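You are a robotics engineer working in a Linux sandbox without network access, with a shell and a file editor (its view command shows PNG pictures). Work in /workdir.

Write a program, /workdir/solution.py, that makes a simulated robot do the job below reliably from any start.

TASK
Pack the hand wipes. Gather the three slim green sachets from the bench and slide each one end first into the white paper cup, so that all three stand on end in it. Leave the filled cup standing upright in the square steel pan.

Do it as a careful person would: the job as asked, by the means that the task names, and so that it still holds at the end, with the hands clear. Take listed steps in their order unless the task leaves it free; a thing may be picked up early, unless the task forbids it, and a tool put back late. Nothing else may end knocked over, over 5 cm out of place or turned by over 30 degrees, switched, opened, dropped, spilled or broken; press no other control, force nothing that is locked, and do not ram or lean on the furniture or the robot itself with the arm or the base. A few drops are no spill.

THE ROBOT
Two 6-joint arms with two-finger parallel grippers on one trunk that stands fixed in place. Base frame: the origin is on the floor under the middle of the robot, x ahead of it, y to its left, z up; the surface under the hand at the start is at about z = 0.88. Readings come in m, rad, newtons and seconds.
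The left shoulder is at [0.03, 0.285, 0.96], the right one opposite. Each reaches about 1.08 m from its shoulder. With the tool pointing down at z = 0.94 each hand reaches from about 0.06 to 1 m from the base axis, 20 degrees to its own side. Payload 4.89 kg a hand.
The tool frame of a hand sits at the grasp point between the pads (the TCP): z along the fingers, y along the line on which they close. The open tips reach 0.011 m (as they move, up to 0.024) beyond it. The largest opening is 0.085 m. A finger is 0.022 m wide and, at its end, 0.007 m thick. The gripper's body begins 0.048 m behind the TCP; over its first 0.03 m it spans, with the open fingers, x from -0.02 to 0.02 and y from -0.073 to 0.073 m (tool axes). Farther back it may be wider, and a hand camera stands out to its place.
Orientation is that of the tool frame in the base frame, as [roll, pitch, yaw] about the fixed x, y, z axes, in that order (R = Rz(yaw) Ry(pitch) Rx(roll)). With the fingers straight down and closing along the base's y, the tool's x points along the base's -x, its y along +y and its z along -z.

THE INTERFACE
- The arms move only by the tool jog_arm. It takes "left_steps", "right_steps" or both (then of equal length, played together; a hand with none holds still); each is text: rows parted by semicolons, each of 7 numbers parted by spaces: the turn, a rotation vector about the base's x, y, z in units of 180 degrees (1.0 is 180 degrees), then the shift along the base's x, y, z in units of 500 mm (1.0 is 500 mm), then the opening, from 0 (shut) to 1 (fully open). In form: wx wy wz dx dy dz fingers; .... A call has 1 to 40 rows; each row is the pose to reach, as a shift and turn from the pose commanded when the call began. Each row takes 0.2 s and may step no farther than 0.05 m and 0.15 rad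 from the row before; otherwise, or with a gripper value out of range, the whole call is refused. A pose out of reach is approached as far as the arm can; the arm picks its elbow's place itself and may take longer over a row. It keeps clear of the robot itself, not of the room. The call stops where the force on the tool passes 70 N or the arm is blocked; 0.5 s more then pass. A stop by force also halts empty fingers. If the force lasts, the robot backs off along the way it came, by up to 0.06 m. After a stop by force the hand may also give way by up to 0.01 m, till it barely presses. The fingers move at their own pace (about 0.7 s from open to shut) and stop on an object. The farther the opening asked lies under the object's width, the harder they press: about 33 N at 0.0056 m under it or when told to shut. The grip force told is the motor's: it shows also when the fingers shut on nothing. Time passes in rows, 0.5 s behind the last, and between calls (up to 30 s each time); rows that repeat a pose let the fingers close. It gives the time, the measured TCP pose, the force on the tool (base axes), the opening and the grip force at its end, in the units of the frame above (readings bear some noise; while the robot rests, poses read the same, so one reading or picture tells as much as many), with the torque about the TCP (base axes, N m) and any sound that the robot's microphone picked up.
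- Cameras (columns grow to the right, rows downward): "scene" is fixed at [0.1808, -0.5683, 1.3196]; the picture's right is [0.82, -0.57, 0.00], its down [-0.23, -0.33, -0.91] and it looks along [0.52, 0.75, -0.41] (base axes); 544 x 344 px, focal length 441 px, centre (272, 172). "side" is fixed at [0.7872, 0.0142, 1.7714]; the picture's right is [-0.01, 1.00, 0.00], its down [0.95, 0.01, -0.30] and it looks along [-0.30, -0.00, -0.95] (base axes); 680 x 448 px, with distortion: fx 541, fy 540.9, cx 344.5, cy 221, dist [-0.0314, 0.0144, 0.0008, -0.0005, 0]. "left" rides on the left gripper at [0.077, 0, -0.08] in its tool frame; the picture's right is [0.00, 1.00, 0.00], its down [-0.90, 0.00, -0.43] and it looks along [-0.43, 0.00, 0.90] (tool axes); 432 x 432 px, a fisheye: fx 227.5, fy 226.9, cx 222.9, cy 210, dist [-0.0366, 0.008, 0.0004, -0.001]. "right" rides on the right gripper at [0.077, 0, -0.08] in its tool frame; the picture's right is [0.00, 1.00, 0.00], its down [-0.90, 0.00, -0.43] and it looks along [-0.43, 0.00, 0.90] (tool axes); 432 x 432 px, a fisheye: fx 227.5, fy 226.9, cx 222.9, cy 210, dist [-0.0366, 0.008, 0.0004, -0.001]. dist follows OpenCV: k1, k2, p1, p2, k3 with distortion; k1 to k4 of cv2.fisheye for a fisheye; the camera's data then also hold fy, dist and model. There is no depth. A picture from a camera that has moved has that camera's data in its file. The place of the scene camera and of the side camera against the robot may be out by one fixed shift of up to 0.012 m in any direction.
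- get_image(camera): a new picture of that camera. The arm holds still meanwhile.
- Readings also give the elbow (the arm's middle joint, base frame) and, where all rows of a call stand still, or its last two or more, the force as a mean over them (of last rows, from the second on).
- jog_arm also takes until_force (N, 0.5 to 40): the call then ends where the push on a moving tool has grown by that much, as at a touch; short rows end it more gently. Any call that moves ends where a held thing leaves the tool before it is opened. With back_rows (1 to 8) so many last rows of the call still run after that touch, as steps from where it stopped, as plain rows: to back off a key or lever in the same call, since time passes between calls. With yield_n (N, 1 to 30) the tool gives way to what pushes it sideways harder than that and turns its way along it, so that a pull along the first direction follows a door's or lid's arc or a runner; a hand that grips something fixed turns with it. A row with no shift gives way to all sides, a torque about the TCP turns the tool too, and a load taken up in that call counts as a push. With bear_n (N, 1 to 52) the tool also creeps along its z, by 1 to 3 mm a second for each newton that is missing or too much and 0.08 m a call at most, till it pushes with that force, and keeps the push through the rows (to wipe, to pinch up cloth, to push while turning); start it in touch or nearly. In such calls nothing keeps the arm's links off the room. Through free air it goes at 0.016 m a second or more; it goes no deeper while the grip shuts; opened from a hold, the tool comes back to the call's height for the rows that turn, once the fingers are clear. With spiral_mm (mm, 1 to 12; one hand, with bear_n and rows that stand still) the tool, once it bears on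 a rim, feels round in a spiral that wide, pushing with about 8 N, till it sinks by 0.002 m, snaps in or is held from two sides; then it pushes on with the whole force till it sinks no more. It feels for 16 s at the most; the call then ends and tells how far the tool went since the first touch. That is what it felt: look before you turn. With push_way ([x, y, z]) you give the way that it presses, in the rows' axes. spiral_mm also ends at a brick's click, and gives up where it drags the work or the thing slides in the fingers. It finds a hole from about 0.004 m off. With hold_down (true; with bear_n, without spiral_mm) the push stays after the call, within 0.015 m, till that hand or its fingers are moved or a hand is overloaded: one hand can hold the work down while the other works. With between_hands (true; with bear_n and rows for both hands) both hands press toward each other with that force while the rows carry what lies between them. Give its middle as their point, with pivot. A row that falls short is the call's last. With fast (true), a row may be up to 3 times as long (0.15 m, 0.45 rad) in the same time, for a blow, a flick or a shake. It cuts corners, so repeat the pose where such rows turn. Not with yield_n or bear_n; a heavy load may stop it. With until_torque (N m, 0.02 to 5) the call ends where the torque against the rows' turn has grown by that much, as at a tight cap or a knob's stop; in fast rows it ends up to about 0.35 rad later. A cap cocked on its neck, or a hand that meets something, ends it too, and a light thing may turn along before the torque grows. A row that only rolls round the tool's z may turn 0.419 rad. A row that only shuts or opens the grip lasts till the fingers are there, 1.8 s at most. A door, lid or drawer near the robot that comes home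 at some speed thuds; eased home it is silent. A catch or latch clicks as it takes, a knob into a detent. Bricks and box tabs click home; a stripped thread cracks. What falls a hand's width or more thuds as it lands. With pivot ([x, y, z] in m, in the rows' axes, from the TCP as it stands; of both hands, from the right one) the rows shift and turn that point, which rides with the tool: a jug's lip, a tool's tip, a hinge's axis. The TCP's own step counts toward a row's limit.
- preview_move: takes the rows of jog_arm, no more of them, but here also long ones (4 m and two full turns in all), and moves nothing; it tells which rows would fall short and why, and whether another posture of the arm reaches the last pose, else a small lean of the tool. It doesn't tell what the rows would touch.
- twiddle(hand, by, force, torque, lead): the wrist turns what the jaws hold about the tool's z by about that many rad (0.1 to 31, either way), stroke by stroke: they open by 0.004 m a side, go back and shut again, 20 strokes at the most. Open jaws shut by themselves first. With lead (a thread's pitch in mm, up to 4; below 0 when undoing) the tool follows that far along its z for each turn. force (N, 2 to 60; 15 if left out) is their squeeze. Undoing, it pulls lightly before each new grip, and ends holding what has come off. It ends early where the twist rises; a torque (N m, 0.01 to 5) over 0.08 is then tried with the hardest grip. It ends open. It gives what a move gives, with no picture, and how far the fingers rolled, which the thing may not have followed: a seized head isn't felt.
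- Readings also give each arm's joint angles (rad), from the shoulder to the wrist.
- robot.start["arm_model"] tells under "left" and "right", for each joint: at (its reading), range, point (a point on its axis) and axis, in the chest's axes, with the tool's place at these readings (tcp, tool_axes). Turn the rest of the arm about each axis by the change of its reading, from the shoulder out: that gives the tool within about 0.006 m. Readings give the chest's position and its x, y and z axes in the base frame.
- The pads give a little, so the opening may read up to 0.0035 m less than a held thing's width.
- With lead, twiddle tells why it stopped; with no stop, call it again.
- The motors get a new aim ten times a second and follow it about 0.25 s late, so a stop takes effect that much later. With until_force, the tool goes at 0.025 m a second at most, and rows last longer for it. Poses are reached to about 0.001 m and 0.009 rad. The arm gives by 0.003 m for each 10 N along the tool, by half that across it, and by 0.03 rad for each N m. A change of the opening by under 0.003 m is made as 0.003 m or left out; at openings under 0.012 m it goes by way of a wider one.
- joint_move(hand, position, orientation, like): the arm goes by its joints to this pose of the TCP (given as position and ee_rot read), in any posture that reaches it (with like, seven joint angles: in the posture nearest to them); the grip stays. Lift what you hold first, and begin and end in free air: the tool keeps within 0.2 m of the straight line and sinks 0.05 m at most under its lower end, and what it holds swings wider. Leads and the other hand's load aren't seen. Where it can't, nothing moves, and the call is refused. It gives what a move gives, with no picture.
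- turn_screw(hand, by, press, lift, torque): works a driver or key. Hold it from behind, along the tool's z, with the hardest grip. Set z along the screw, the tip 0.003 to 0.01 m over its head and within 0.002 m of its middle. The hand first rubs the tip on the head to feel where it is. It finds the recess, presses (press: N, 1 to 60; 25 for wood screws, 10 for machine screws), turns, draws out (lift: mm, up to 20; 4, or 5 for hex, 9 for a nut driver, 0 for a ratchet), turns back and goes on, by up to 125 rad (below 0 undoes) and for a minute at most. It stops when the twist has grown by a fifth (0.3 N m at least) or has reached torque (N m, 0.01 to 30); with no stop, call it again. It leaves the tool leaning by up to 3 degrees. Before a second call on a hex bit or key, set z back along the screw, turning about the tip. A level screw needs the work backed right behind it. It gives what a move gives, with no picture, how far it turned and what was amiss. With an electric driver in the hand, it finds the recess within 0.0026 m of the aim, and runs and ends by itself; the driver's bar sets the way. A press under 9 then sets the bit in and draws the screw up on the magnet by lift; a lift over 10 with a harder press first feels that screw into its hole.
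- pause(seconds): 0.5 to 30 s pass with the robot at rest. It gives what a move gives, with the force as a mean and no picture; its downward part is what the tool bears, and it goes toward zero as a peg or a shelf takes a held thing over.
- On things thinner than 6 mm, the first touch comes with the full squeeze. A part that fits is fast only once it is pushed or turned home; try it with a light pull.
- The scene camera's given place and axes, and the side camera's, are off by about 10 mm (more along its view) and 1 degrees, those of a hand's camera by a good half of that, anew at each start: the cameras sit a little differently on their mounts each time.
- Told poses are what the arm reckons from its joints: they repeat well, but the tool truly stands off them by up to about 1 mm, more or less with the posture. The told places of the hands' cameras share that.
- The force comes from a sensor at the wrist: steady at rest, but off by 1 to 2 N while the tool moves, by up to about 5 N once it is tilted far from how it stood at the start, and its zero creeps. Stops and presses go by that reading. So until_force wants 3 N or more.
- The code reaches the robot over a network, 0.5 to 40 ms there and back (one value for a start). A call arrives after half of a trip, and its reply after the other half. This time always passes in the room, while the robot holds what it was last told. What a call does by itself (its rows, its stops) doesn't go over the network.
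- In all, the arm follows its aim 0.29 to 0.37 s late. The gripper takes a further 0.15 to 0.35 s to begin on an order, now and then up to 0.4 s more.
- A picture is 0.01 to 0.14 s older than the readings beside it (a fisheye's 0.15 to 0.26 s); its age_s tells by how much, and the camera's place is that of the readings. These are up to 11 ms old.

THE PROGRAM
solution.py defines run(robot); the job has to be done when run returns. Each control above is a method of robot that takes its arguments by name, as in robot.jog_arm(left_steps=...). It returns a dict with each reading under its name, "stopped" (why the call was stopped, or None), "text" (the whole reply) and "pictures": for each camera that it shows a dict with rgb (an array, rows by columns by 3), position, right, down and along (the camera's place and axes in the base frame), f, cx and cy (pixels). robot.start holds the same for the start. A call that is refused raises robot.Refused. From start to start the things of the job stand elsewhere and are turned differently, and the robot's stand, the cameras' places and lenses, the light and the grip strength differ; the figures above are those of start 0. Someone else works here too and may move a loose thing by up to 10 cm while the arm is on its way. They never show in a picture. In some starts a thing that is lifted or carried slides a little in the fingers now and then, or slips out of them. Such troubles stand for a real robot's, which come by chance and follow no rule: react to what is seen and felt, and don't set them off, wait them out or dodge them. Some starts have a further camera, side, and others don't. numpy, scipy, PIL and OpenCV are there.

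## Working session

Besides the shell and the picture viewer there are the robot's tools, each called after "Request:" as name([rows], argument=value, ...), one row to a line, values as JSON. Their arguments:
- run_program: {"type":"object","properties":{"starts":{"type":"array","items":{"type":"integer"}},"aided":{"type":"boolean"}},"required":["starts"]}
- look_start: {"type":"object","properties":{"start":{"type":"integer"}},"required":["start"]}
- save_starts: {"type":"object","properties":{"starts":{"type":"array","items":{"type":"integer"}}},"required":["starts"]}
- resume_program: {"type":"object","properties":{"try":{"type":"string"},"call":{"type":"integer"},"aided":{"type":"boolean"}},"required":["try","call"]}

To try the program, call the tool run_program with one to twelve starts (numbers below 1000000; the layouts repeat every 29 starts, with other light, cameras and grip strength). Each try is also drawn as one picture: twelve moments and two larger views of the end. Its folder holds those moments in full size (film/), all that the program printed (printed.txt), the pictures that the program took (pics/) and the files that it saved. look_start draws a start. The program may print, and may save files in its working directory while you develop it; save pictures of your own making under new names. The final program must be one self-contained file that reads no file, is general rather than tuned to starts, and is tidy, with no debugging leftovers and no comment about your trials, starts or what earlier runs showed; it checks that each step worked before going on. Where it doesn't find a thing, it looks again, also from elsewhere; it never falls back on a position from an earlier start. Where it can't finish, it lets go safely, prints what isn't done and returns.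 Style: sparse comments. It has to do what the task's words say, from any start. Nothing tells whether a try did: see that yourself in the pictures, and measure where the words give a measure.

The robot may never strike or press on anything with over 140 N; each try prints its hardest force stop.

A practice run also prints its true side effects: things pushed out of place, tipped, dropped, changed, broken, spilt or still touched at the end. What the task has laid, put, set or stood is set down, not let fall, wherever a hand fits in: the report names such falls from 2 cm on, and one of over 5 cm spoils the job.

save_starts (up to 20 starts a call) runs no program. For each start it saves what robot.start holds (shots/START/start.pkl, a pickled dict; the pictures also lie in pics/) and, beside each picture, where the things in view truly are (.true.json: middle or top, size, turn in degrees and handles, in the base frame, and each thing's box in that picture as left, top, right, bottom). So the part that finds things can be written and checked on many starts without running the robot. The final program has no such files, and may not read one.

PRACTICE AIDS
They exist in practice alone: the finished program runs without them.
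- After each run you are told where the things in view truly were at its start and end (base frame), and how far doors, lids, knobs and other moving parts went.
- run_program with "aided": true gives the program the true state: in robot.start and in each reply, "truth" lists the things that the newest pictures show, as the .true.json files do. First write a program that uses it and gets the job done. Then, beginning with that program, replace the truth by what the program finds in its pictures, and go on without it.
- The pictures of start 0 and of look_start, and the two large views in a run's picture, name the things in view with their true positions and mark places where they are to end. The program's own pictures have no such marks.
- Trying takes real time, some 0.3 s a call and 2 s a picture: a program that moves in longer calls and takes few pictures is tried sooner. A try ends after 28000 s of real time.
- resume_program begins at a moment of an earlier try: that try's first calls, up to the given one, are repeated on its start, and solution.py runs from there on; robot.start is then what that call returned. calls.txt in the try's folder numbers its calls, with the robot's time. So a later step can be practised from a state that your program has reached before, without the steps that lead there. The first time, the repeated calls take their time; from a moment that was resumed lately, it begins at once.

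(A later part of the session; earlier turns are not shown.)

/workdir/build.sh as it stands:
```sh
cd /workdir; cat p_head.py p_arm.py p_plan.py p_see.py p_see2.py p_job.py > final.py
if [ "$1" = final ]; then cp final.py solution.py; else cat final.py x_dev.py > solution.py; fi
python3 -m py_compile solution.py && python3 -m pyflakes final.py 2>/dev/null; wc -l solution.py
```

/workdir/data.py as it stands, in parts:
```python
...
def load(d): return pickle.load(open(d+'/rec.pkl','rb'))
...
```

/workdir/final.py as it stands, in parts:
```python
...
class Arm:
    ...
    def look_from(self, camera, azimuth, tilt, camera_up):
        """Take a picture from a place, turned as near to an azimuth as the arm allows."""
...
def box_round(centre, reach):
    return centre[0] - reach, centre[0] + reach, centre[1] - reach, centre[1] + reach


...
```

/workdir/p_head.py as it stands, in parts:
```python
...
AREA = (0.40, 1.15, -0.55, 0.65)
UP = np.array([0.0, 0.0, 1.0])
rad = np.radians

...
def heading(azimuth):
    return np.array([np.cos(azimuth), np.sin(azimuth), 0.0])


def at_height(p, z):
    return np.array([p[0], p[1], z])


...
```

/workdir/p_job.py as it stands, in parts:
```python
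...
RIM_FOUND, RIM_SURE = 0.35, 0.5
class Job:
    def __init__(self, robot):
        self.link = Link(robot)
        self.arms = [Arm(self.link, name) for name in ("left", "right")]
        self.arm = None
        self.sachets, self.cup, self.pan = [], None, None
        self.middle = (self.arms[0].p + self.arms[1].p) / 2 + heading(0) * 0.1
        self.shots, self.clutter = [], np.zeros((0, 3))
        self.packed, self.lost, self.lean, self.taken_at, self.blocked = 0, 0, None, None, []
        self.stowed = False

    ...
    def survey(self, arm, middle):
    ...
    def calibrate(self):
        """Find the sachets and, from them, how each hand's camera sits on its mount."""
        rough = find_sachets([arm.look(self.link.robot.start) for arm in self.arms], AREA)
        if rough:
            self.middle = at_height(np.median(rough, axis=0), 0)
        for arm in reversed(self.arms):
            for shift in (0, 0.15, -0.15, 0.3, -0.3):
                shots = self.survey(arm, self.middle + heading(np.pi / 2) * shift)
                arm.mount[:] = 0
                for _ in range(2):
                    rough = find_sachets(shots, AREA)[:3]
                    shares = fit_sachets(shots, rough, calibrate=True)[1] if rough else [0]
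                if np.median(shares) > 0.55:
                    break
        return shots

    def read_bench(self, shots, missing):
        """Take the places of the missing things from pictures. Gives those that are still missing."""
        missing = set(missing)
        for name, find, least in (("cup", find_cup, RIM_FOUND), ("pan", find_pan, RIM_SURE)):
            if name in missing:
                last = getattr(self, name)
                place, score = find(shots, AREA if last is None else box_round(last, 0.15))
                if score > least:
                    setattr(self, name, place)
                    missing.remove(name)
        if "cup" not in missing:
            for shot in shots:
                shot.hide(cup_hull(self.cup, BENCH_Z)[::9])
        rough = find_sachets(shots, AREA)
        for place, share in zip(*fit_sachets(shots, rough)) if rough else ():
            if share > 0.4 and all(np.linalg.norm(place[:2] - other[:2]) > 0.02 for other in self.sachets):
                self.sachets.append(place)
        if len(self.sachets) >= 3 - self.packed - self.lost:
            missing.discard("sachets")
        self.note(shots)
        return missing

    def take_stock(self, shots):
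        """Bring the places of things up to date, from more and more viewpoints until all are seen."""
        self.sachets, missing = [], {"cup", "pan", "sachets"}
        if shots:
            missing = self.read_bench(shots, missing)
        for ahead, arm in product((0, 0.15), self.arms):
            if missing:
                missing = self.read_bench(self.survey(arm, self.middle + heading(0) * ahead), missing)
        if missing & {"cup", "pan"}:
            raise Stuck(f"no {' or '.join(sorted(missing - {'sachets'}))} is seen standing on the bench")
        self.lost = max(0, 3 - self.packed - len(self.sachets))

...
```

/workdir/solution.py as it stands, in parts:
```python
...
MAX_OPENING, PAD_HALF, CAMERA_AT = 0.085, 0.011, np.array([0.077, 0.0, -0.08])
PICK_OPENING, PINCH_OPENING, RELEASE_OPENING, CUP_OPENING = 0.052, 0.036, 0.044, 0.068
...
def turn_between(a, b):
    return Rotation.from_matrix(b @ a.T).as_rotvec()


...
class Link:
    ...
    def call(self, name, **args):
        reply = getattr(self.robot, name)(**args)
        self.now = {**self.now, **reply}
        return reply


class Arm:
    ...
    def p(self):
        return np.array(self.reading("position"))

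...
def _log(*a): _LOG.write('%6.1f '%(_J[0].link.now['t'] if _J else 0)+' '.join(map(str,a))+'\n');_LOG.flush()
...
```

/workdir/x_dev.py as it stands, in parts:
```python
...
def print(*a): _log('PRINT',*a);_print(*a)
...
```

View /workdir/v/a.png

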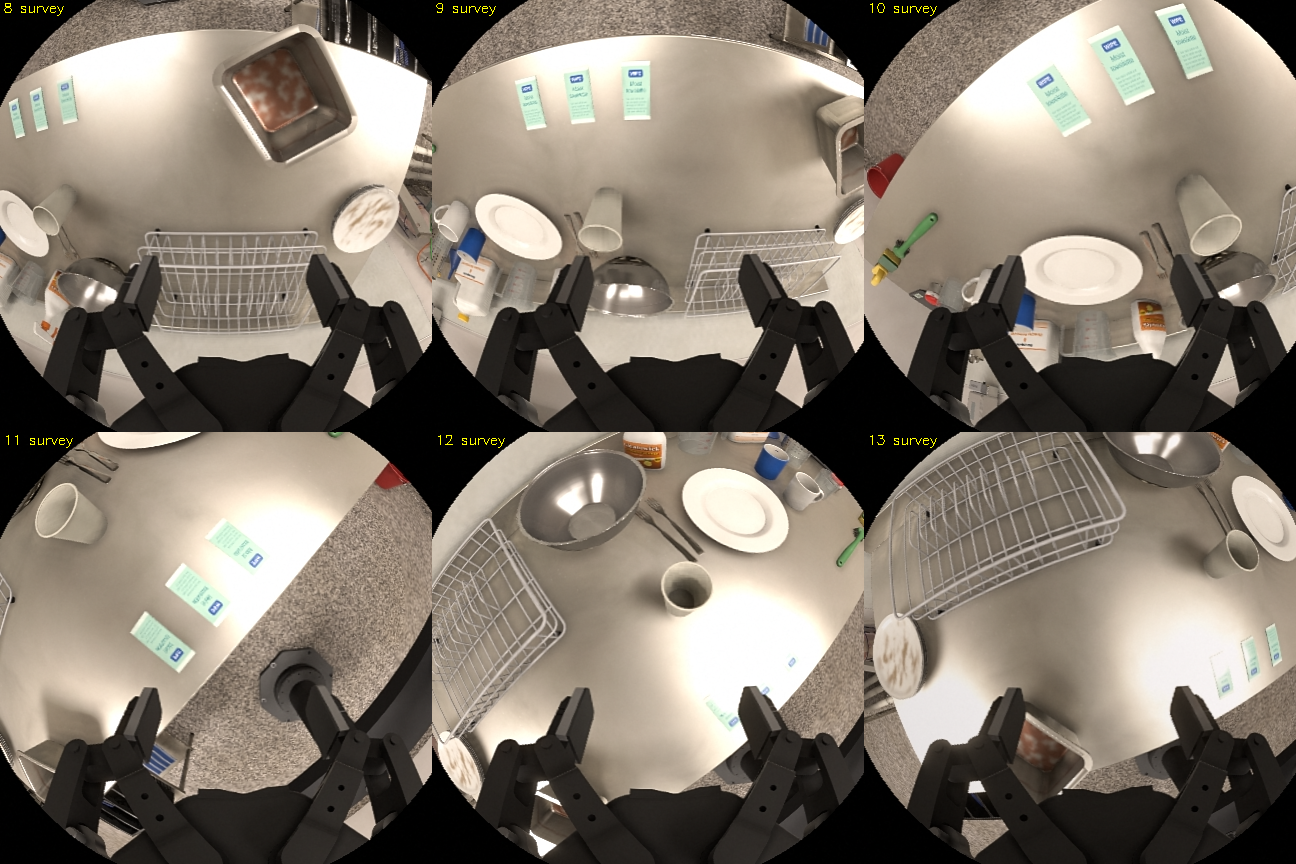

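```bash
cd /workdir && python3 - <<'EOF'
s=open('p_job.py').read()
old=s[s.index("    def read_bench(self, shots, missing):"):s.index("        if \"cup\" not in missing:")]
new='''    def locate(self, find, shots, last):
        """Search for a rim, near its last place if it has one. A doubtful find is looked at from close by."""
        box = AREA if last is None else box_round(last, 0.15)
        place, score = find(shots, box)
        if score > RIM_SURE:
            return place, score
        for azimuth in rad([-25, -65]) * self.arm.side:
            shots = shots + self.arm.look_from(at_height(place, 1.25) - heading(azimuth) * 0.13, azimuth, rad(45), True)
        return find(shots, box)

    def read_bench(self, shots, missing):
        """Take the places of the missing things from pictures. Gives those that are still missing."""
        missing = set(missing)
        for name, find, least in (("cup", find_cup, RIM_FOUND), ("pan", find_pan, RIM_FOUND + 0.1)):
            if name in missing:
                place, score = self.locate(find, shots, getattr(self, name))
                if score > least:
                    setattr(self, name, place)
                    missing.remove(name)
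'''
s=s.replace(old,new)
s=s.replace('''        for ahead, arm in product((0, 0.15), self.arms):
            if missing:
                missing = self.read_bench(self.survey(arm, self.middle + heading(0) * ahead), missing)
''','''        for outward, arm in product((0, 0.15), self.arms):
            if missing:
                missing = self.read_bench(self.survey(arm, self.middle + LEFT * outward * arm.side), missing)
''')
s=s.replace("self.middle + heading(np.pi / 2) * shift","self.middle + LEFT * shift")
open('p_job.py','w').write(s)
s=open('p_head.py').read()
s=s.replace("UP = np.array([0.0, 0.0, 1.0])\n","AHEAD, LEFT, UP = np.eye(3)\n")
open('p_head.py','w').write(s)
s=open('p_job.py').read()
s=s.replace("heading(0) * 0.1\n","AHEAD * 0.1\n")
open('p_job.py','w').write(s)
EOF
grep -n "heading(0)" p_*.py; sh build.sh
```

```text
1105 solution.py
```

Request:
run_program(starts=[144,145,146,148,149,150,151,152])

```text
start 144: the program ran to its end; ended at 281 s after 141 calls; force stops 0; side effects: none; picture: runs/015_start144/film.png
truly, at the start (base frame, m): wipe sachet middle [0.681, -0.17, 0.882], turned -90.0 degrees; wipes cup top [0.902, -0.059, 0.886], turned -100.0 degrees; wipe sachet middle [0.681, 0.01, 0.882], turned -90.0 degrees; wipe sachet middle [0.681, -0.08, 0.882], turned -90.0 degrees; paper cup middle [0.902, -0.059, 0.934], turned -100.0 degrees; steel pan top [0.7, 0.41, 0.884], turned 34.0 degrees; steel food pan middle [0.7, 0.41, 0.93], turned 34.0 degrees
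truly, at the end (base frame, m): wipe sachet middle [0.705, 0.41, 0.938], turned 92.0 degrees; wipes cup top [0.7, 0.409, 0.89], turned -100.0 degrees; wipe sachet middle [0.714, 0.411, 0.938], turned 92.0 degrees; wipe sachet middle [0.71, 0.411, 0.938], turned 92.0 degrees; paper cup middle [0.7, 0.409, 0.938], turned -100.0 degrees; steel pan top [0.7, 0.41, 0.884], turned 34.0 degrees; steel food pan middle [0.7, 0.41, 0.93], turned 34.0 degrees
truly, parts that move: supplies cabinet drawer slides from 0 (shut) to 475 (open) mm: 0 at the start, 0 to 0 on the way, 0 at the end; top utensil cabinet drawer slides from 0 (shut) to 475 (open) mm: 0 at the start, 0 to 0 on the way, 0 at the end; second utensil cabinet drawer slides from 0 (shut) to 475 (open) mm: 0 at the start, 0 to 0 on the way, 0 at the end; spray bottle trigger turns from 0 (shut) to 20 (open) degrees: -0 at the start, -0 to -0 on the way, -0 at the end

start 145: the program ran to its end; ended at 269 s after 133 calls; force stops 0; side effects: none; picture: runs/015_start145/film.png
truly, at the start (base frame, m): wipe sachet middle [0.581, -0.22, 0.882], turned -90.0 degrees; wipes cup top [0.746, -0.078, 0.886], turned 63.0 degrees; wipe sachet middle [0.581, -0.04, 0.882], turned -90.0 degrees; wipe sachet middle [0.581, -0.13, 0.882], turned -90.0 degrees; paper cup middle [0.746, -0.078, 0.934], turned 63.0 degrees; steel pan top [0.695, 0.223, 0.884], turned -9.0 degrees; steel food pan middle [0.695, 0.223, 0.93], turned -9.0 degrees; top utensil cabinet drawer middle [0.738, 0.215, 0.749], slid to 0.0 (shut 0.0, open 0.475)
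truly, at the end (base frame, m): wipe sachet middle [0.707, 0.232, 0.939], turned 119.0 degrees; wipes cup top [0.695, 0.224, 0.89], turned 90.0 degrees; wipe sachet middle [0.7, 0.227, 0.938], turned 119.0 degrees; wipe sachet middle [0.703, 0.229, 0.938], turned 119.0 degrees; paper cup middle [0.695, 0.224, 0.938], turned 90.0 degrees; steel pan top [0.695, 0.223, 0.884], turned -9.0 degrees; steel food pan middle [0.695, 0.223, 0.93], turned -9.0 degrees; dish brush middle [0.615, -0.67, 0.9], turned -90.0 degrees; top utensil cabinet drawer middle [0.738, 0.215, 0.749], slid to 0.0 (shut 0.0, open 0.475)
truly, parts that move: top utensil cabinet drawer slides from 0 (shut) to 475 (open) mm: 0 at the start, 0 to 0 on the way, 0 at the end; supplies cabinet drawer slides from 0 (shut) to 475 (open) mm: 0 at the start, 0 to 0 on the way, 0 at the end; second utensil cabinet drawer slides from 0 (shut) to 475 (open) mm: 0 at the start, 0 to 0 on the way, 0 at the end

start 146: the program ran to its end; ended at 262 s after 132 calls; force stops 0; side effects: none; picture: runs/015_start146/film.png
truly, at the start (base frame, m): wipe sachet middle [0.581, -0.17, 0.882], turned -90.0 degrees; wipes cup top [0.811, 0.084, 0.886], turned -29.0 degrees; wipe sachet middle [0.581, 0.01, 0.882], turned -90.0 degrees; wipe sachet middle [0.581, -0.08, 0.882], turned -90.0 degrees; paper cup middle [0.811, 0.084, 0.934], turned -29.0 degrees; steel pan top [0.637, 0.189, 0.884], turned -91.0 degrees; steel food pan middle [0.637, 0.189, 0.93], turned -91.0 degrees; top utensil cabinet drawer middle [0.738, 0.265, 0.749], slid to 0.0 (shut 0.0, open 0.475)
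truly, at the end (base frame, m): wipe sachet middle [0.648, 0.19, 0.939], turned 100.0 degrees; wipes cup top [0.637, 0.189, 0.89], turned -28.0 degrees; wipe sachet middle [0.653, 0.19, 0.939], turned 100.0 degrees; wipe sachet middle [0.644, 0.19, 0.939], turned 100.0 degrees; paper cup middle [0.637, 0.189, 0.938], turned -28.0 degrees; steel pan top [0.637, 0.189, 0.884], turned -91.0 degrees; steel food pan middle [0.637, 0.189, 0.93], turned -91.0 degrees; dish brush middle [0.615, -0.62, 0.9], turned -90.0 degrees; top utensil cabinet drawer middle [0.738, 0.265, 0.749], slid to 0.0 (shut 0.0, open 0.475)
truly, parts that move: top utensil cabinet drawer slides from 0 (shut) to 475 (open) mm: 0 at the start, 0 to 0 on the way, 0 at the end; supplies cabinet drawer slides from 0 (shut) to 475 (open) mm: 0 at the start, 0 to 0 on the way, 0 at the end; second utensil cabinet drawer slides from 0 (shut) to 475 (open) mm: 0 at the start, 0 to 0 on the way, 0 at the end

start 148: the program ran to its end; ended at 341 s after 172 calls; force stops 0; side effects: none; picture: runs/015_start148/film.png
truly, at the start (base frame, m): wipe sachet middle [0.631, -0.12, 0.882], turned -90.0 degrees; wipes cup top [0.836, 0.27, 0.886], turned -171.0 degrees; wipe sachet middle [0.631, 0.06, 0.882], turned -90.0 degrees; wipe sachet middle [0.631, -0.03, 0.882], turned -90.0 degrees; paper cup middle [0.836, 0.27, 0.934], turned -171.0 degrees; steel pan top [0.776, 0.429, 0.884], turned -103.0 degrees; steel food pan middle [0.776, 0.429, 0.93], turned -103.0 degrees
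truly, at the end (base frame, m): wipe sachet middle [0.798, 0.291, 0.9], turned 156.0 degrees; wipes cup top [0.776, 0.429, 0.89], turned -174.0 degrees; wipe sachet middle [0.791, 0.433, 0.939], turned 108.0 degrees; wipe sachet middle [0.786, 0.433, 0.938], turned 108.0 degrees; paper cup middle [0.776, 0.429, 0.938], turned -174.0 degrees; steel pan top [0.776, 0.429, 0.884], turned -103.0 degrees; steel food pan middle [0.776, 0.429, 0.93], turned -103.0 degrees; dish brush middle [0.665, -0.57, 0.9], turned -90.0 degrees; mug middle [0.87, -0.5, 0.927], turned -130.0 degrees; tumbler middle [0.86, -0.65, 0.926], turned -90.0 degrees; dial middle [0.85, -0.77, 0.928], turned to 0.0 degrees (shut 0.0, open 355.0); kitchen timer middle [0.85, -0.77, 0.897], turned -90.0 degrees; mug middle [1.01, -0.52, 0.927], turned -70.0 degrees; sponge middle [0.665, -0.82, 0.896]; tumbler middle [1.0, -0.68, 0.926], turned -90.0 degrees; side plate middle [0.915, 0.719, 0.909], turned -39.0 degrees
truly, parts that move: dial turns from 0 (shut) to 355 (open) degrees: 0 at the start, 0 to 0 on the way, 0 at the end; supplies cabinet drawer slides from 0 (shut) to 475 (open) mm: 0 at the start, 0 to 0 on the way, 0 at the end; top utensil cabinet drawer slides from 0 (shut) to 475 (open) mm: 0 at the start, 0 to 0 on the way, 0 at the end; second utensil cabinet drawer slides from 0 (shut) to 475 (open) mm: 0 at the start, 0 to 0 on the way, 0 at the end
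Looking again: the left arm was stopped: stopped in row 28 (left hand): the held thing left the tool; the commanded pose is now the measured one.
Not done: only 2 of the 3 sachets were put in the cup.

start 149: the program ran to its end; ended at 267 s after 137 calls; force stops 0; side effects: none; picture: runs/015_start149/film.png
truly, at the start (base frame, m): wipe sachet middle [0.631, -0.12, 0.882], turned -90.0 degrees; wipes cup top [0.812, 0.038, 0.886], turned 83.0 degrees; wipe sachet middle [0.631, 0.06, 0.882], turned -90.0 degrees; wipe sachet middle [0.631, -0.03, 0.882], turned -90.0 degrees; paper cup middle [0.812, 0.038, 0.934], turned 83.0 degrees; steel pan top [0.723, 0.275, 0.884], turned -167.0 degrees; steel food pan middle [0.723, 0.275, 0.93], turned -167.0 degrees; top utensil cabinet drawer middle [0.788, 0.315, 0.749], slid to 0.0 (shut 0.0, open 0.475)
truly, at the end (base frame, m): wipe sachet middle [0.729, 0.274, 0.938], turned 82.0 degrees; wipes cup top [0.723, 0.275, 0.89], turned 73.0 degrees; wipe sachet middle [0.737, 0.272, 0.938], turned 82.0 degrees; wipe sachet middle [0.733, 0.273, 0.938], turned 82.0 degrees; paper cup middle [0.723, 0.275, 0.938], turned 73.0 degrees; steel pan top [0.723, 0.275, 0.884], turned -168.0 degrees; steel food pan middle [0.723, 0.275, 0.93], turned -168.0 degrees; dish brush middle [0.665, -0.57, 0.9], turned -90.0 degrees; top utensil cabinet drawer middle [0.788, 0.315, 0.749], slid to 0.0 (shut 0.0, open 0.475)
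truly, parts that move: top utensil cabinet drawer slides from 0 (shut) to 475 (open) mm: 0 at the start, 0 to 0 on the way, 0 at the end; dial turns from 0 (shut) to 355 (open) degrees: 0 at the start, 0 to 0 on the way, 0 at the end; supplies cabinet drawer slides from 0 (shut) to 475 (open) mm: 0 at the start, 0 to 0 on the way, 0 at the end; second utensil cabinet drawer slides from 0 (shut) to 475 (open) mm: 0 at the start, 0 to 0 on the way, 0 at the end

start 150: the program ran to its end; ended at 274 s after 137 calls; force stops 0; side effects: none; picture: runs/015_start150/film.png
truly, at the start (base frame, m): wipe sachet middle [0.581, -0.22, 0.882], turned -90.0 degrees; wipes cup top [0.779, 0.022, 0.886], turned -46.0 degrees; wipe sachet middle [0.581, -0.04, 0.882], turned -90.0 degrees; wipe sachet middle [0.581, -0.13, 0.882], turned -90.0 degrees; paper cup middle [0.779, 0.022, 0.934], turned -46.0 degrees; steel pan top [0.632, 0.296, 0.884], turned 174.0 degrees; steel food pan middle [0.632, 0.296, 0.93], turned 174.0 degrees; top utensil cabinet drawer middle [0.738, 0.215, 0.749], slid to 0.0 (shut 0.0, open 0.475)
truly, at the end (base frame, m): wipe sachet middle [0.643, 0.309, 0.938], turned 131.0 degrees; wipes cup top [0.633, 0.298, 0.89], turned -5.0 degrees; wipe sachet middle [0.636, 0.304, 0.938], turned 131.0 degrees; wipe sachet middle [0.639, 0.307, 0.938], turned 131.0 degrees; paper cup middle [0.633, 0.298, 0.938], turned -5.0 degrees; steel pan top [0.632, 0.296, 0.884], turned 174.0 degrees; steel food pan middle [0.632, 0.296, 0.93], turned 174.0 degrees; dish brush middle [0.615, -0.67, 0.9], turned -90.0 degrees; top utensil cabinet drawer middle [0.738, 0.215, 0.749], slid to 0.0 (shut 0.0, open 0.475)
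truly, parts that move: top utensil cabinet drawer slides from 0 (shut) to 475 (open) mm: 0 at the start, 0 to 0 on the way, 0 at the end; supplies cabinet drawer slides from 0 (shut) to 475 (open) mm: 0 at the start, 0 to 0 on the way, 0 at the end; second utensil cabinet drawer slides from 0 (shut) to 475 (open) mm: 0 at the start, 0 to 0 on the way, 0 at the end

start 151: the program ran to its end; ended at 271 s after 138 calls; force stops 0; side effects: none; picture: runs/015_start151/film.png
truly, at the start (base frame, m): wipe sachet middle [0.631, -0.17, 0.882], turned -90.0 degrees; wipes cup top [0.791, -0.087, 0.886], turned 46.0 degrees; wipe sachet middle [0.631, 0.01, 0.882], turned -90.0 degrees; wipe sachet middle [0.631, -0.08, 0.882], turned -90.0 degrees; paper cup middle [0.791, -0.087, 0.934], turned 46.0 degrees; steel pan top [0.73, 0.364, 0.884], turned 155.0 degrees; steel food pan middle [0.73, 0.364, 0.93], turned 155.0 degrees
truly, at the end (base frame, m): wipe sachet middle [0.741, 0.366, 0.938], turned 108.0 degrees; wipes cup top [0.731, 0.363, 0.89], turned 65.0 degrees; wipe sachet middle [0.737, 0.363, 0.938], turned 108.0 degrees; wipe sachet middle [0.745, 0.366, 0.938], turned 108.0 degrees; paper cup middle [0.731, 0.363, 0.938], turned 65.0 degrees; steel pan top [0.73, 0.364, 0.884], turned 155.0 degrees; steel food pan middle [0.73, 0.364, 0.93], turned 155.0 degrees; dish brush middle [0.665, -0.62, 0.9], turned -90.0 degrees; top utensil cabinet drawer middle [0.788, 0.265, 0.749], slid to 0.0 (shut 0.0, open 0.475)
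truly, parts that move: supplies cabinet drawer slides from 0 (shut) to 475 (open) mm: 0 at the start, 0 to 0 on the way, 0 at the end; top utensil cabinet drawer slides from 0 (shut) to 475 (open) mm: 0 at the start, 0 to 0 on the way, 0 at the end; second utensil cabinet drawer slides from 0 (shut) to 475 (open) mm: 0 at the start, 0 to 0 on the way, 0 at the end

start 152: the program ran to its end; ended at 277 s after 134 calls; force stops 0; side effects: none; picture: runs/015_start152/film.png
truly, at the start (base frame, m): wipe sachet middle [0.631, -0.17, 0.882], turned -90.0 degrees; wipes cup top [0.798, -0.082, 0.886], turned 12.0 degrees; wipe sachet middle [0.631, 0.01, 0.882], turned -90.0 degrees; wipe sachet middle [0.631, -0.08, 0.882], turned -90.0 degrees; paper cup middle [0.798, -0.082, 0.934], turned 12.0 degrees; steel pan top [0.639, 0.271, 0.884], turned -8.0 degrees; steel food pan middle [0.639, 0.271, 0.93], turned -8.0 degrees; top utensil cabinet drawer middle [0.788, 0.265, 0.749], slid to 0.0 (shut 0.0, open 0.475)
truly, at the end (base frame, m): wipe sachet middle [0.642, 0.281, 0.938], turned 136.0 degrees; wipes cup top [0.636, 0.273, 0.89], turned 50.0 degrees; wipe sachet middle [0.645, 0.283, 0.938], turned 136.0 degrees; wipe sachet middle [0.639, 0.278, 0.938], turned 136.0 degrees; paper cup middle [0.636, 0.273, 0.938], turned 50.0 degrees; steel pan top [0.639, 0.271, 0.884], turned -8.0 degrees; steel food pan middle [0.639, 0.271, 0.93], turned -8.0 degrees; dish brush middle [0.665, -0.62, 0.9], turned -90.0 degrees
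truly, parts that move: top utensil cabinet drawer slides from 0 (shut) to 475 (open) mm: 0 at the start, 0 to 0 on the way, 0 at the end; supplies cabinet drawer slides from 0 (shut) to 475 (open) mm: 0 at the start, 0 to 0 on the way, 0 at the end; second utensil cabinet drawer slides from 0 (shut) to 475 (open) mm: 0 at the start, 0 to 0 on the way, 0 at the end
```

```bash
cd /workdir && cut -c1-170 runs/015_start148/log.txt | grep -v "look [0-9]* survey" | sed -n 8,80p; python3 - <<'EOF'
import pickle
R=pickle.load(open('/workdir/runs/015_start148/rec.pkl','rb'))
print([(i,r['tag'][:4],r['arm'][0]) for i,r in enumerate(R)])
EOF
```

```text
  52.3 fit_rim ('cup', array([ 0.8662, -0.4668,  0.    ]), 0.25, 6)
  52.3 fit_rim ('cup', array([ 0.975 , -0.4708,  0.    ]), 0.17, 6)
  52.3 fit_rim ('cup', array([0.7308, 0.3894, 0.    ]), 0.26, 6)
  52.3 fit_rim ('pan', array([0.7732, 0.4288, 1.3434]), 0.64, 6)
  52.3 fit_rim ('pan', array([1.1148, 0.2714, 0.006 ]), 0.33, 6)
  52.3 fit_rim ('pan', array([1.0378, 0.271 , 0.006 ]), 0.32, 6)
  52.3 fit_sachets ([[0.6298, 0.0594, 0.0056], [0.6299, -0.1203, 0.0079], [0.6301, -0.0305, 0.0004]], array([0.89, 0.84, 0.88]), 6, '')
  52.3 cheapest ('a sachet', 0.12, 'left', [array([0.6298, 0.0594, 0.0056]), 0.7504915783575618, array([0.  , 0.  , 0.11])])
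  63.6 look 14 pick left
  63.6 fit_sachets ([[0.6295, 0.0601, -0.0032]], array([1.]), 1, '')
  68.6 feel (0.0004, [1.0, -1.2, 0.4], '')
  68.6 look 15 pick left
  68.6 fit_sachets ([[0.628, 0.0602, 0.0002]], array([0.98]), 1, '')
  70.3 feel (0.0001, [0.6, -0.6, 0.4], '')
  72.1 feel (0.0056, [0.9, -0.6, 0.5], 'stopped in row 6 (left hand): the force on the tool changed by as much')
  74.2 grip (0.036, 0.0407, 17.6)
  85.0 look 16 watch_sachet left
  85.0 fit_hold (45.1, array([ 0.0055, -0.002 ]), 0.84)
  85.0 fit_rim ('cup', array([0.8348, 0.2704, 0.    ]), 0.72, 1)
  87.3 look 17 insert left
  87.3 fit_rim ('cup', array([0.8378, 0.2694, 0.    ]), 0.6, 1)
  93.4 feel (0.0007, [0.6, -0.4, -0.2], '')
  95.2 grip (0.044, 0.0437, 0.1)
  98.0 grip (0.036, 0.0361, 0.0)
 101.5 look 18 insert left
 101.5 fit_rim ('cup', array([0.8354, 0.27  , 0.    ]), 0.66, 1)
 101.5 green_inside 0.259
 101.5 cheapest ('a sachet', 0.12, 'left', [array([ 0.6299, -0.1203,  0.0079]), 0.7504915783575618, array([0.  , 0.  , 0.11])])
 111.1 look 19 pick left
 111.1 fit_sachets ([[0.6299, -0.12, -0.0038]], array([1.]), 1, '')
 116.1 feel (0.0003, [0.3, -1.2, 0.4], '')
 116.1 look 20 pick left
 116.1 fit_sachets ([[0.6281, -0.1193, -0.0052]], array([1.]), 1, '')
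 117.8 feel (0.0005, [0.8, -0.9, 0.2], '')
 119.6 feel (0.0055, [0.7, -0.8, 1.0], 'stopped in row 7 (left hand): the force on the tool changed by as much')
 121.5 grip (0.036, 0.0407, 17.7)
 131.9 PRINT Looking again: the left arm was stopped: stopped in row 28 (left hand): the held thing left the tool; the commanded pose is now the measured one.
 157.1 fit_rim ('cup', array([0.8342, 0.2692, 0.    ]), 0.57, 6)
 157.1 fit_rim ('cup', array([0.73, 0.39, 0.  ]), 0.29, 6)
 157.1 fit_rim ('cup', array([0.9884, 0.2284, 0.    ]), 0.17, 6)
 157.1 fit_rim ('cup', array([0.7942, 0.374 , 0.    ]), 0.19, 6)
 157.1 fit_rim ('pan', array([0.7732, 0.4288, 1.3374]), 0.65, 6)
 157.1 fit_rim ('pan', array([0.7534, 0.4272, 2.9142]), 0.39, 6)
 157.1 fit_rim ('pan', array([0.7676, 0.4062, 1.3434]), 0.33, 6)
 157.1 fit_sachets ([[0.63, -0.0303, 0.0008], [0.8243, 0.2864, 0.8415]], array([0.89, 0.25]), 6, '')
 185.3 fit_sachets ([[0.6301, -0.0316, -0.0026]], array([0.79]), 6, '')
 211.9 fit_sachets ([[0.6302, -0.0306, 0.0154], [0.8055, 0.2673, 1.0881]], array([0.83, 0.23]), 6, '')
 238.8 fit_sachets ([[0.6296, -0.0318, -0.0027]], array([0.67]), 6, '')
 238.8 cheapest ('a sachet', 0.12, 'left', [array([ 0.63  , -0.0303,  0.0008]), 0.7504915783575618, array([0.  , 0.  , 0.11])])
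 245.4 look 45 pick left
 245.4 fit_sachets ([[0.6294, -0.0296, -0.0032]], array([1.]), 1, '')
 250.4 feel (0.0001, [0.8, -0.2, -0.7], '')
 250.4 look 46 pick left
 250.4 fit_sachets ([[0.6289, -0.0296, -0.0025]], array([1.]), 1, '')
 252.1 feel (0.0002, [0.8, -0.7, 0.1], '')
 254.0 feel (0.0055, [1.8, -0.5, -0.3], 'stopped in row 7 (left hand): the force on the tool changed by as much')
 256.1 grip (0.036, 0.0407, 17.7)
 266.9 look 47 watch_sachet left
 266.9 fit_hold (44.4, array([ 0.0055, -0.001 ]), 0.78)
 266.9 fit_rim ('cup', array([0.8352, 0.2694, 0.    ]), 0.77, 1)
 269.2 look 48 insert left
 269.2 fit_rim ('cup', array([0.836 , 0.2712, 0.    ]), 0.63, 1)
 275.1 feel (0.0003, [1.3, -0.4, -0.2], '')
 276.7 grip (0.044, 0.0439, 0.1)
 279.2 grip (0.036, 0.0361, 0.0)
 282.8 look 49 insert left
 282.8 fit_rim ('cup', array([0.8356, 0.2696, 0.    ]), 0.69, 1)
 282.8 green_inside 0.297
 308.5 fit_rim ('cup', array([0.8342, 0.2694, 0.    ]), 0.6, 6)
 308.5 fit_rim ('cup', array([0.7304, 0.3892, 0.    ]), 0.29, 6)
 308.5 fit_rim ('cup', array([0.9888, 0.2294, 0.    ]), 0.17, 6)
 308.5 fit_rim ('cup', array([0.7964, 0.3738, 0.    ]), 0.18, 6)
 308.5 fit_rim ('pan', array([0.7734, 0.429 , 1.3374]), 0.65, 6)
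[(0, 'cali', 'l'), (1, 'cali', 'r'), (2, 'surv', 'r'), (3, 'surv', 'r'), (4, 'surv', 'r'), (5, 'surv', 'r'), (6, 'surv', 'r'), (7, 'surv', 'r'), (8, 'surv', 'l'), (9, 'surv', 'l'), (10, 'surv', 'l'), (11, 'surv', 'l'), (12, 'surv', 'l'), (13, 'surv', 'l'), (14, 'pick', 'l'), (15, 'pick', 'l'), (16, 'watc', 'l'), (17, 'inse', 'l'), (18, 'inse', 'l'), (19, 'pick', 'l'), (20, 'pick', 'l'), (21, 'surv', 'l'), (22, 'surv', 'l'), (23, 'surv', 'l'), (24, 'surv', 'l'), (25, 'surv', 'l'), (26, 'surv', 'l'), (27, 'surv', 'r'), (28, 'surv', 'r'), (29, 'surv', 'r'), (30, 'surv', 'r'), (31, 'surv', 'r'), (32, 'surv', 'r'), (33, 'surv', 'l'), (34, 'surv', 'l'), (35, 'surv', 'l'), (36, 'surv', 'l'), (37, 'surv', 'l'), (38, 'surv', 'l'), (39, 'surv', 'r'), (40, 'surv', 'r'), (41, 'surv', 'r'), (42, 'surv', 'r'), (43, 'surv', 'r'), (44, 'surv', 'r'), (45, 'pick', 'l'), (46, 'pick', 'l'), (47, 'watc', 'l'), (48, 'inse', 'l'), (49, 'inse', 'l'), (50, 'surv', 'l'), (51, 'surv', 'l'), (52, 'surv', 'l'), (53, 'surv', 'l'), (54, 'surv', 'l'), (55, 'surv', 'l'), (56, 'gras', 'l'), (57, 'gras', 'l'), (58, 'look', 'l'), (59, 'look', 'l'), (60, 'set_', 'l')]
```

View /workdir/runs/015_start148/film.png

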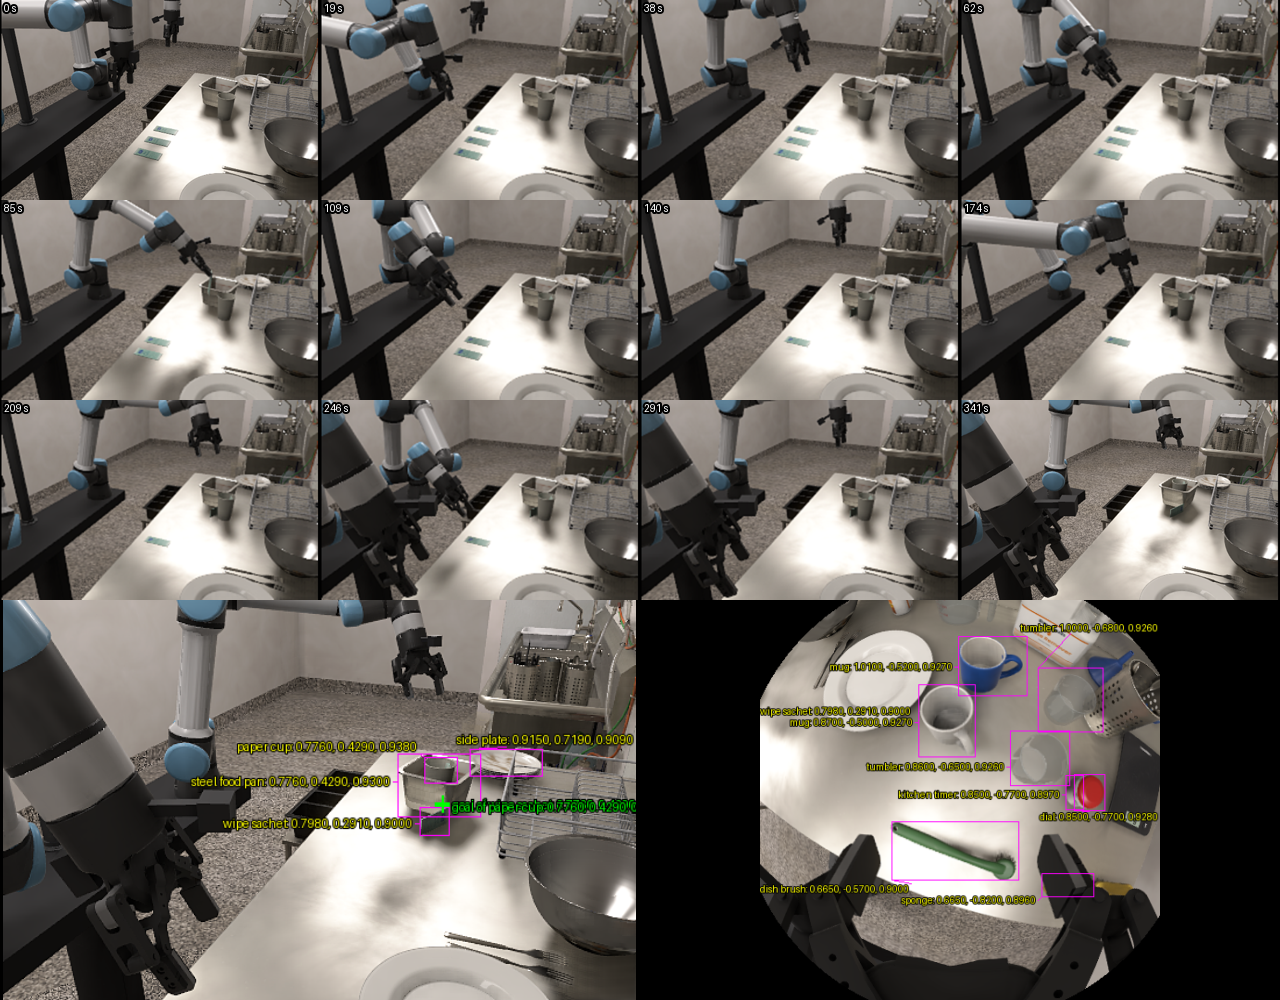

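```bash
cd /workdir && cat > x_slip.py <<'EOF'

# ---- dev: let go at a random moment of a carry
_S=dict(n=None,left=SLIPS[0],cup=SLIPS[1],rng=None,taken=None)
_play=Arm.play
def _truth(a):
    seen={}
    for c in (a.name,'scene'):
        for t in a.link.robot.get_image(camera=c).get('truth') or []:
            if t['name'] in('wipe sachet','paper cup'): seen[tuple(t['centre'])]=(t['name'][:5],t['centre'],t['yaw'],t.get('tilt'))
    return list(seen.values())
def _pl(a,poses,**guard):
    j=_J[0]
    if _S['rng'] is None: _S['rng']=np.random.default_rng(int(abs(a.p[0])*1e4)+SLIPS[2])
    cup=abs(a.opening-CUP_OPENING)<1e-6
    if j.taken_at is not None and a.width>a.opening+0.001 and not guard and _S['cup' if cup else 'left']>0:
        if _S['taken'] is not j.taken_at:
            _S['taken']=j.taken_at;_S['n']=int(_S['rng'].integers(0,30 if cup else 54));_S['n0']=_S['n']
        if 0<=_S['n']<len(poses):
            k=_S['n'];_S['n']=-1;_S['cup' if cup else 'left']-=1
            p0,R0=a.goal_p,a.goal_R;ps=(poses+[poses[-1]]*4)[:k+4]
            rows=[[*turn_between(R0,R)/np.pi,*(p-p0)/0.5,(a.opening if i<k else a.opening+0.013)/MAX_OPENING] for i,(p,R) in enumerate(ps)]
            a.link.call('jog_arm',**{a.name+'_steps':'; '.join(' '.join('%.6f'%v for v in r) for r in rows)})
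            a.goal_p,a.goal_R=a.p,a.R
            _play(a,[(a.goal_p,a.goal_R)]*4)
            a.link.now['stopped']='simulated slip'
            _log('SLIP','cup' if cup else 'sachet',_S['n0'],a.p,_truth(a))
            return False
        if _S['n']>=0: _S['n']-=len(poses)
    return _play(a,poses,**guard)
Arm.play=_pl
EOF
cat > slip.sh <<'EOF'
cd /workdir; sh build.sh; (echo "SLIPS=($1,$2,$3)"; cat x_slip.py) >> solution.py
EOF
sh slip.sh 3 1 0
```

```text
1105 solution.py
```

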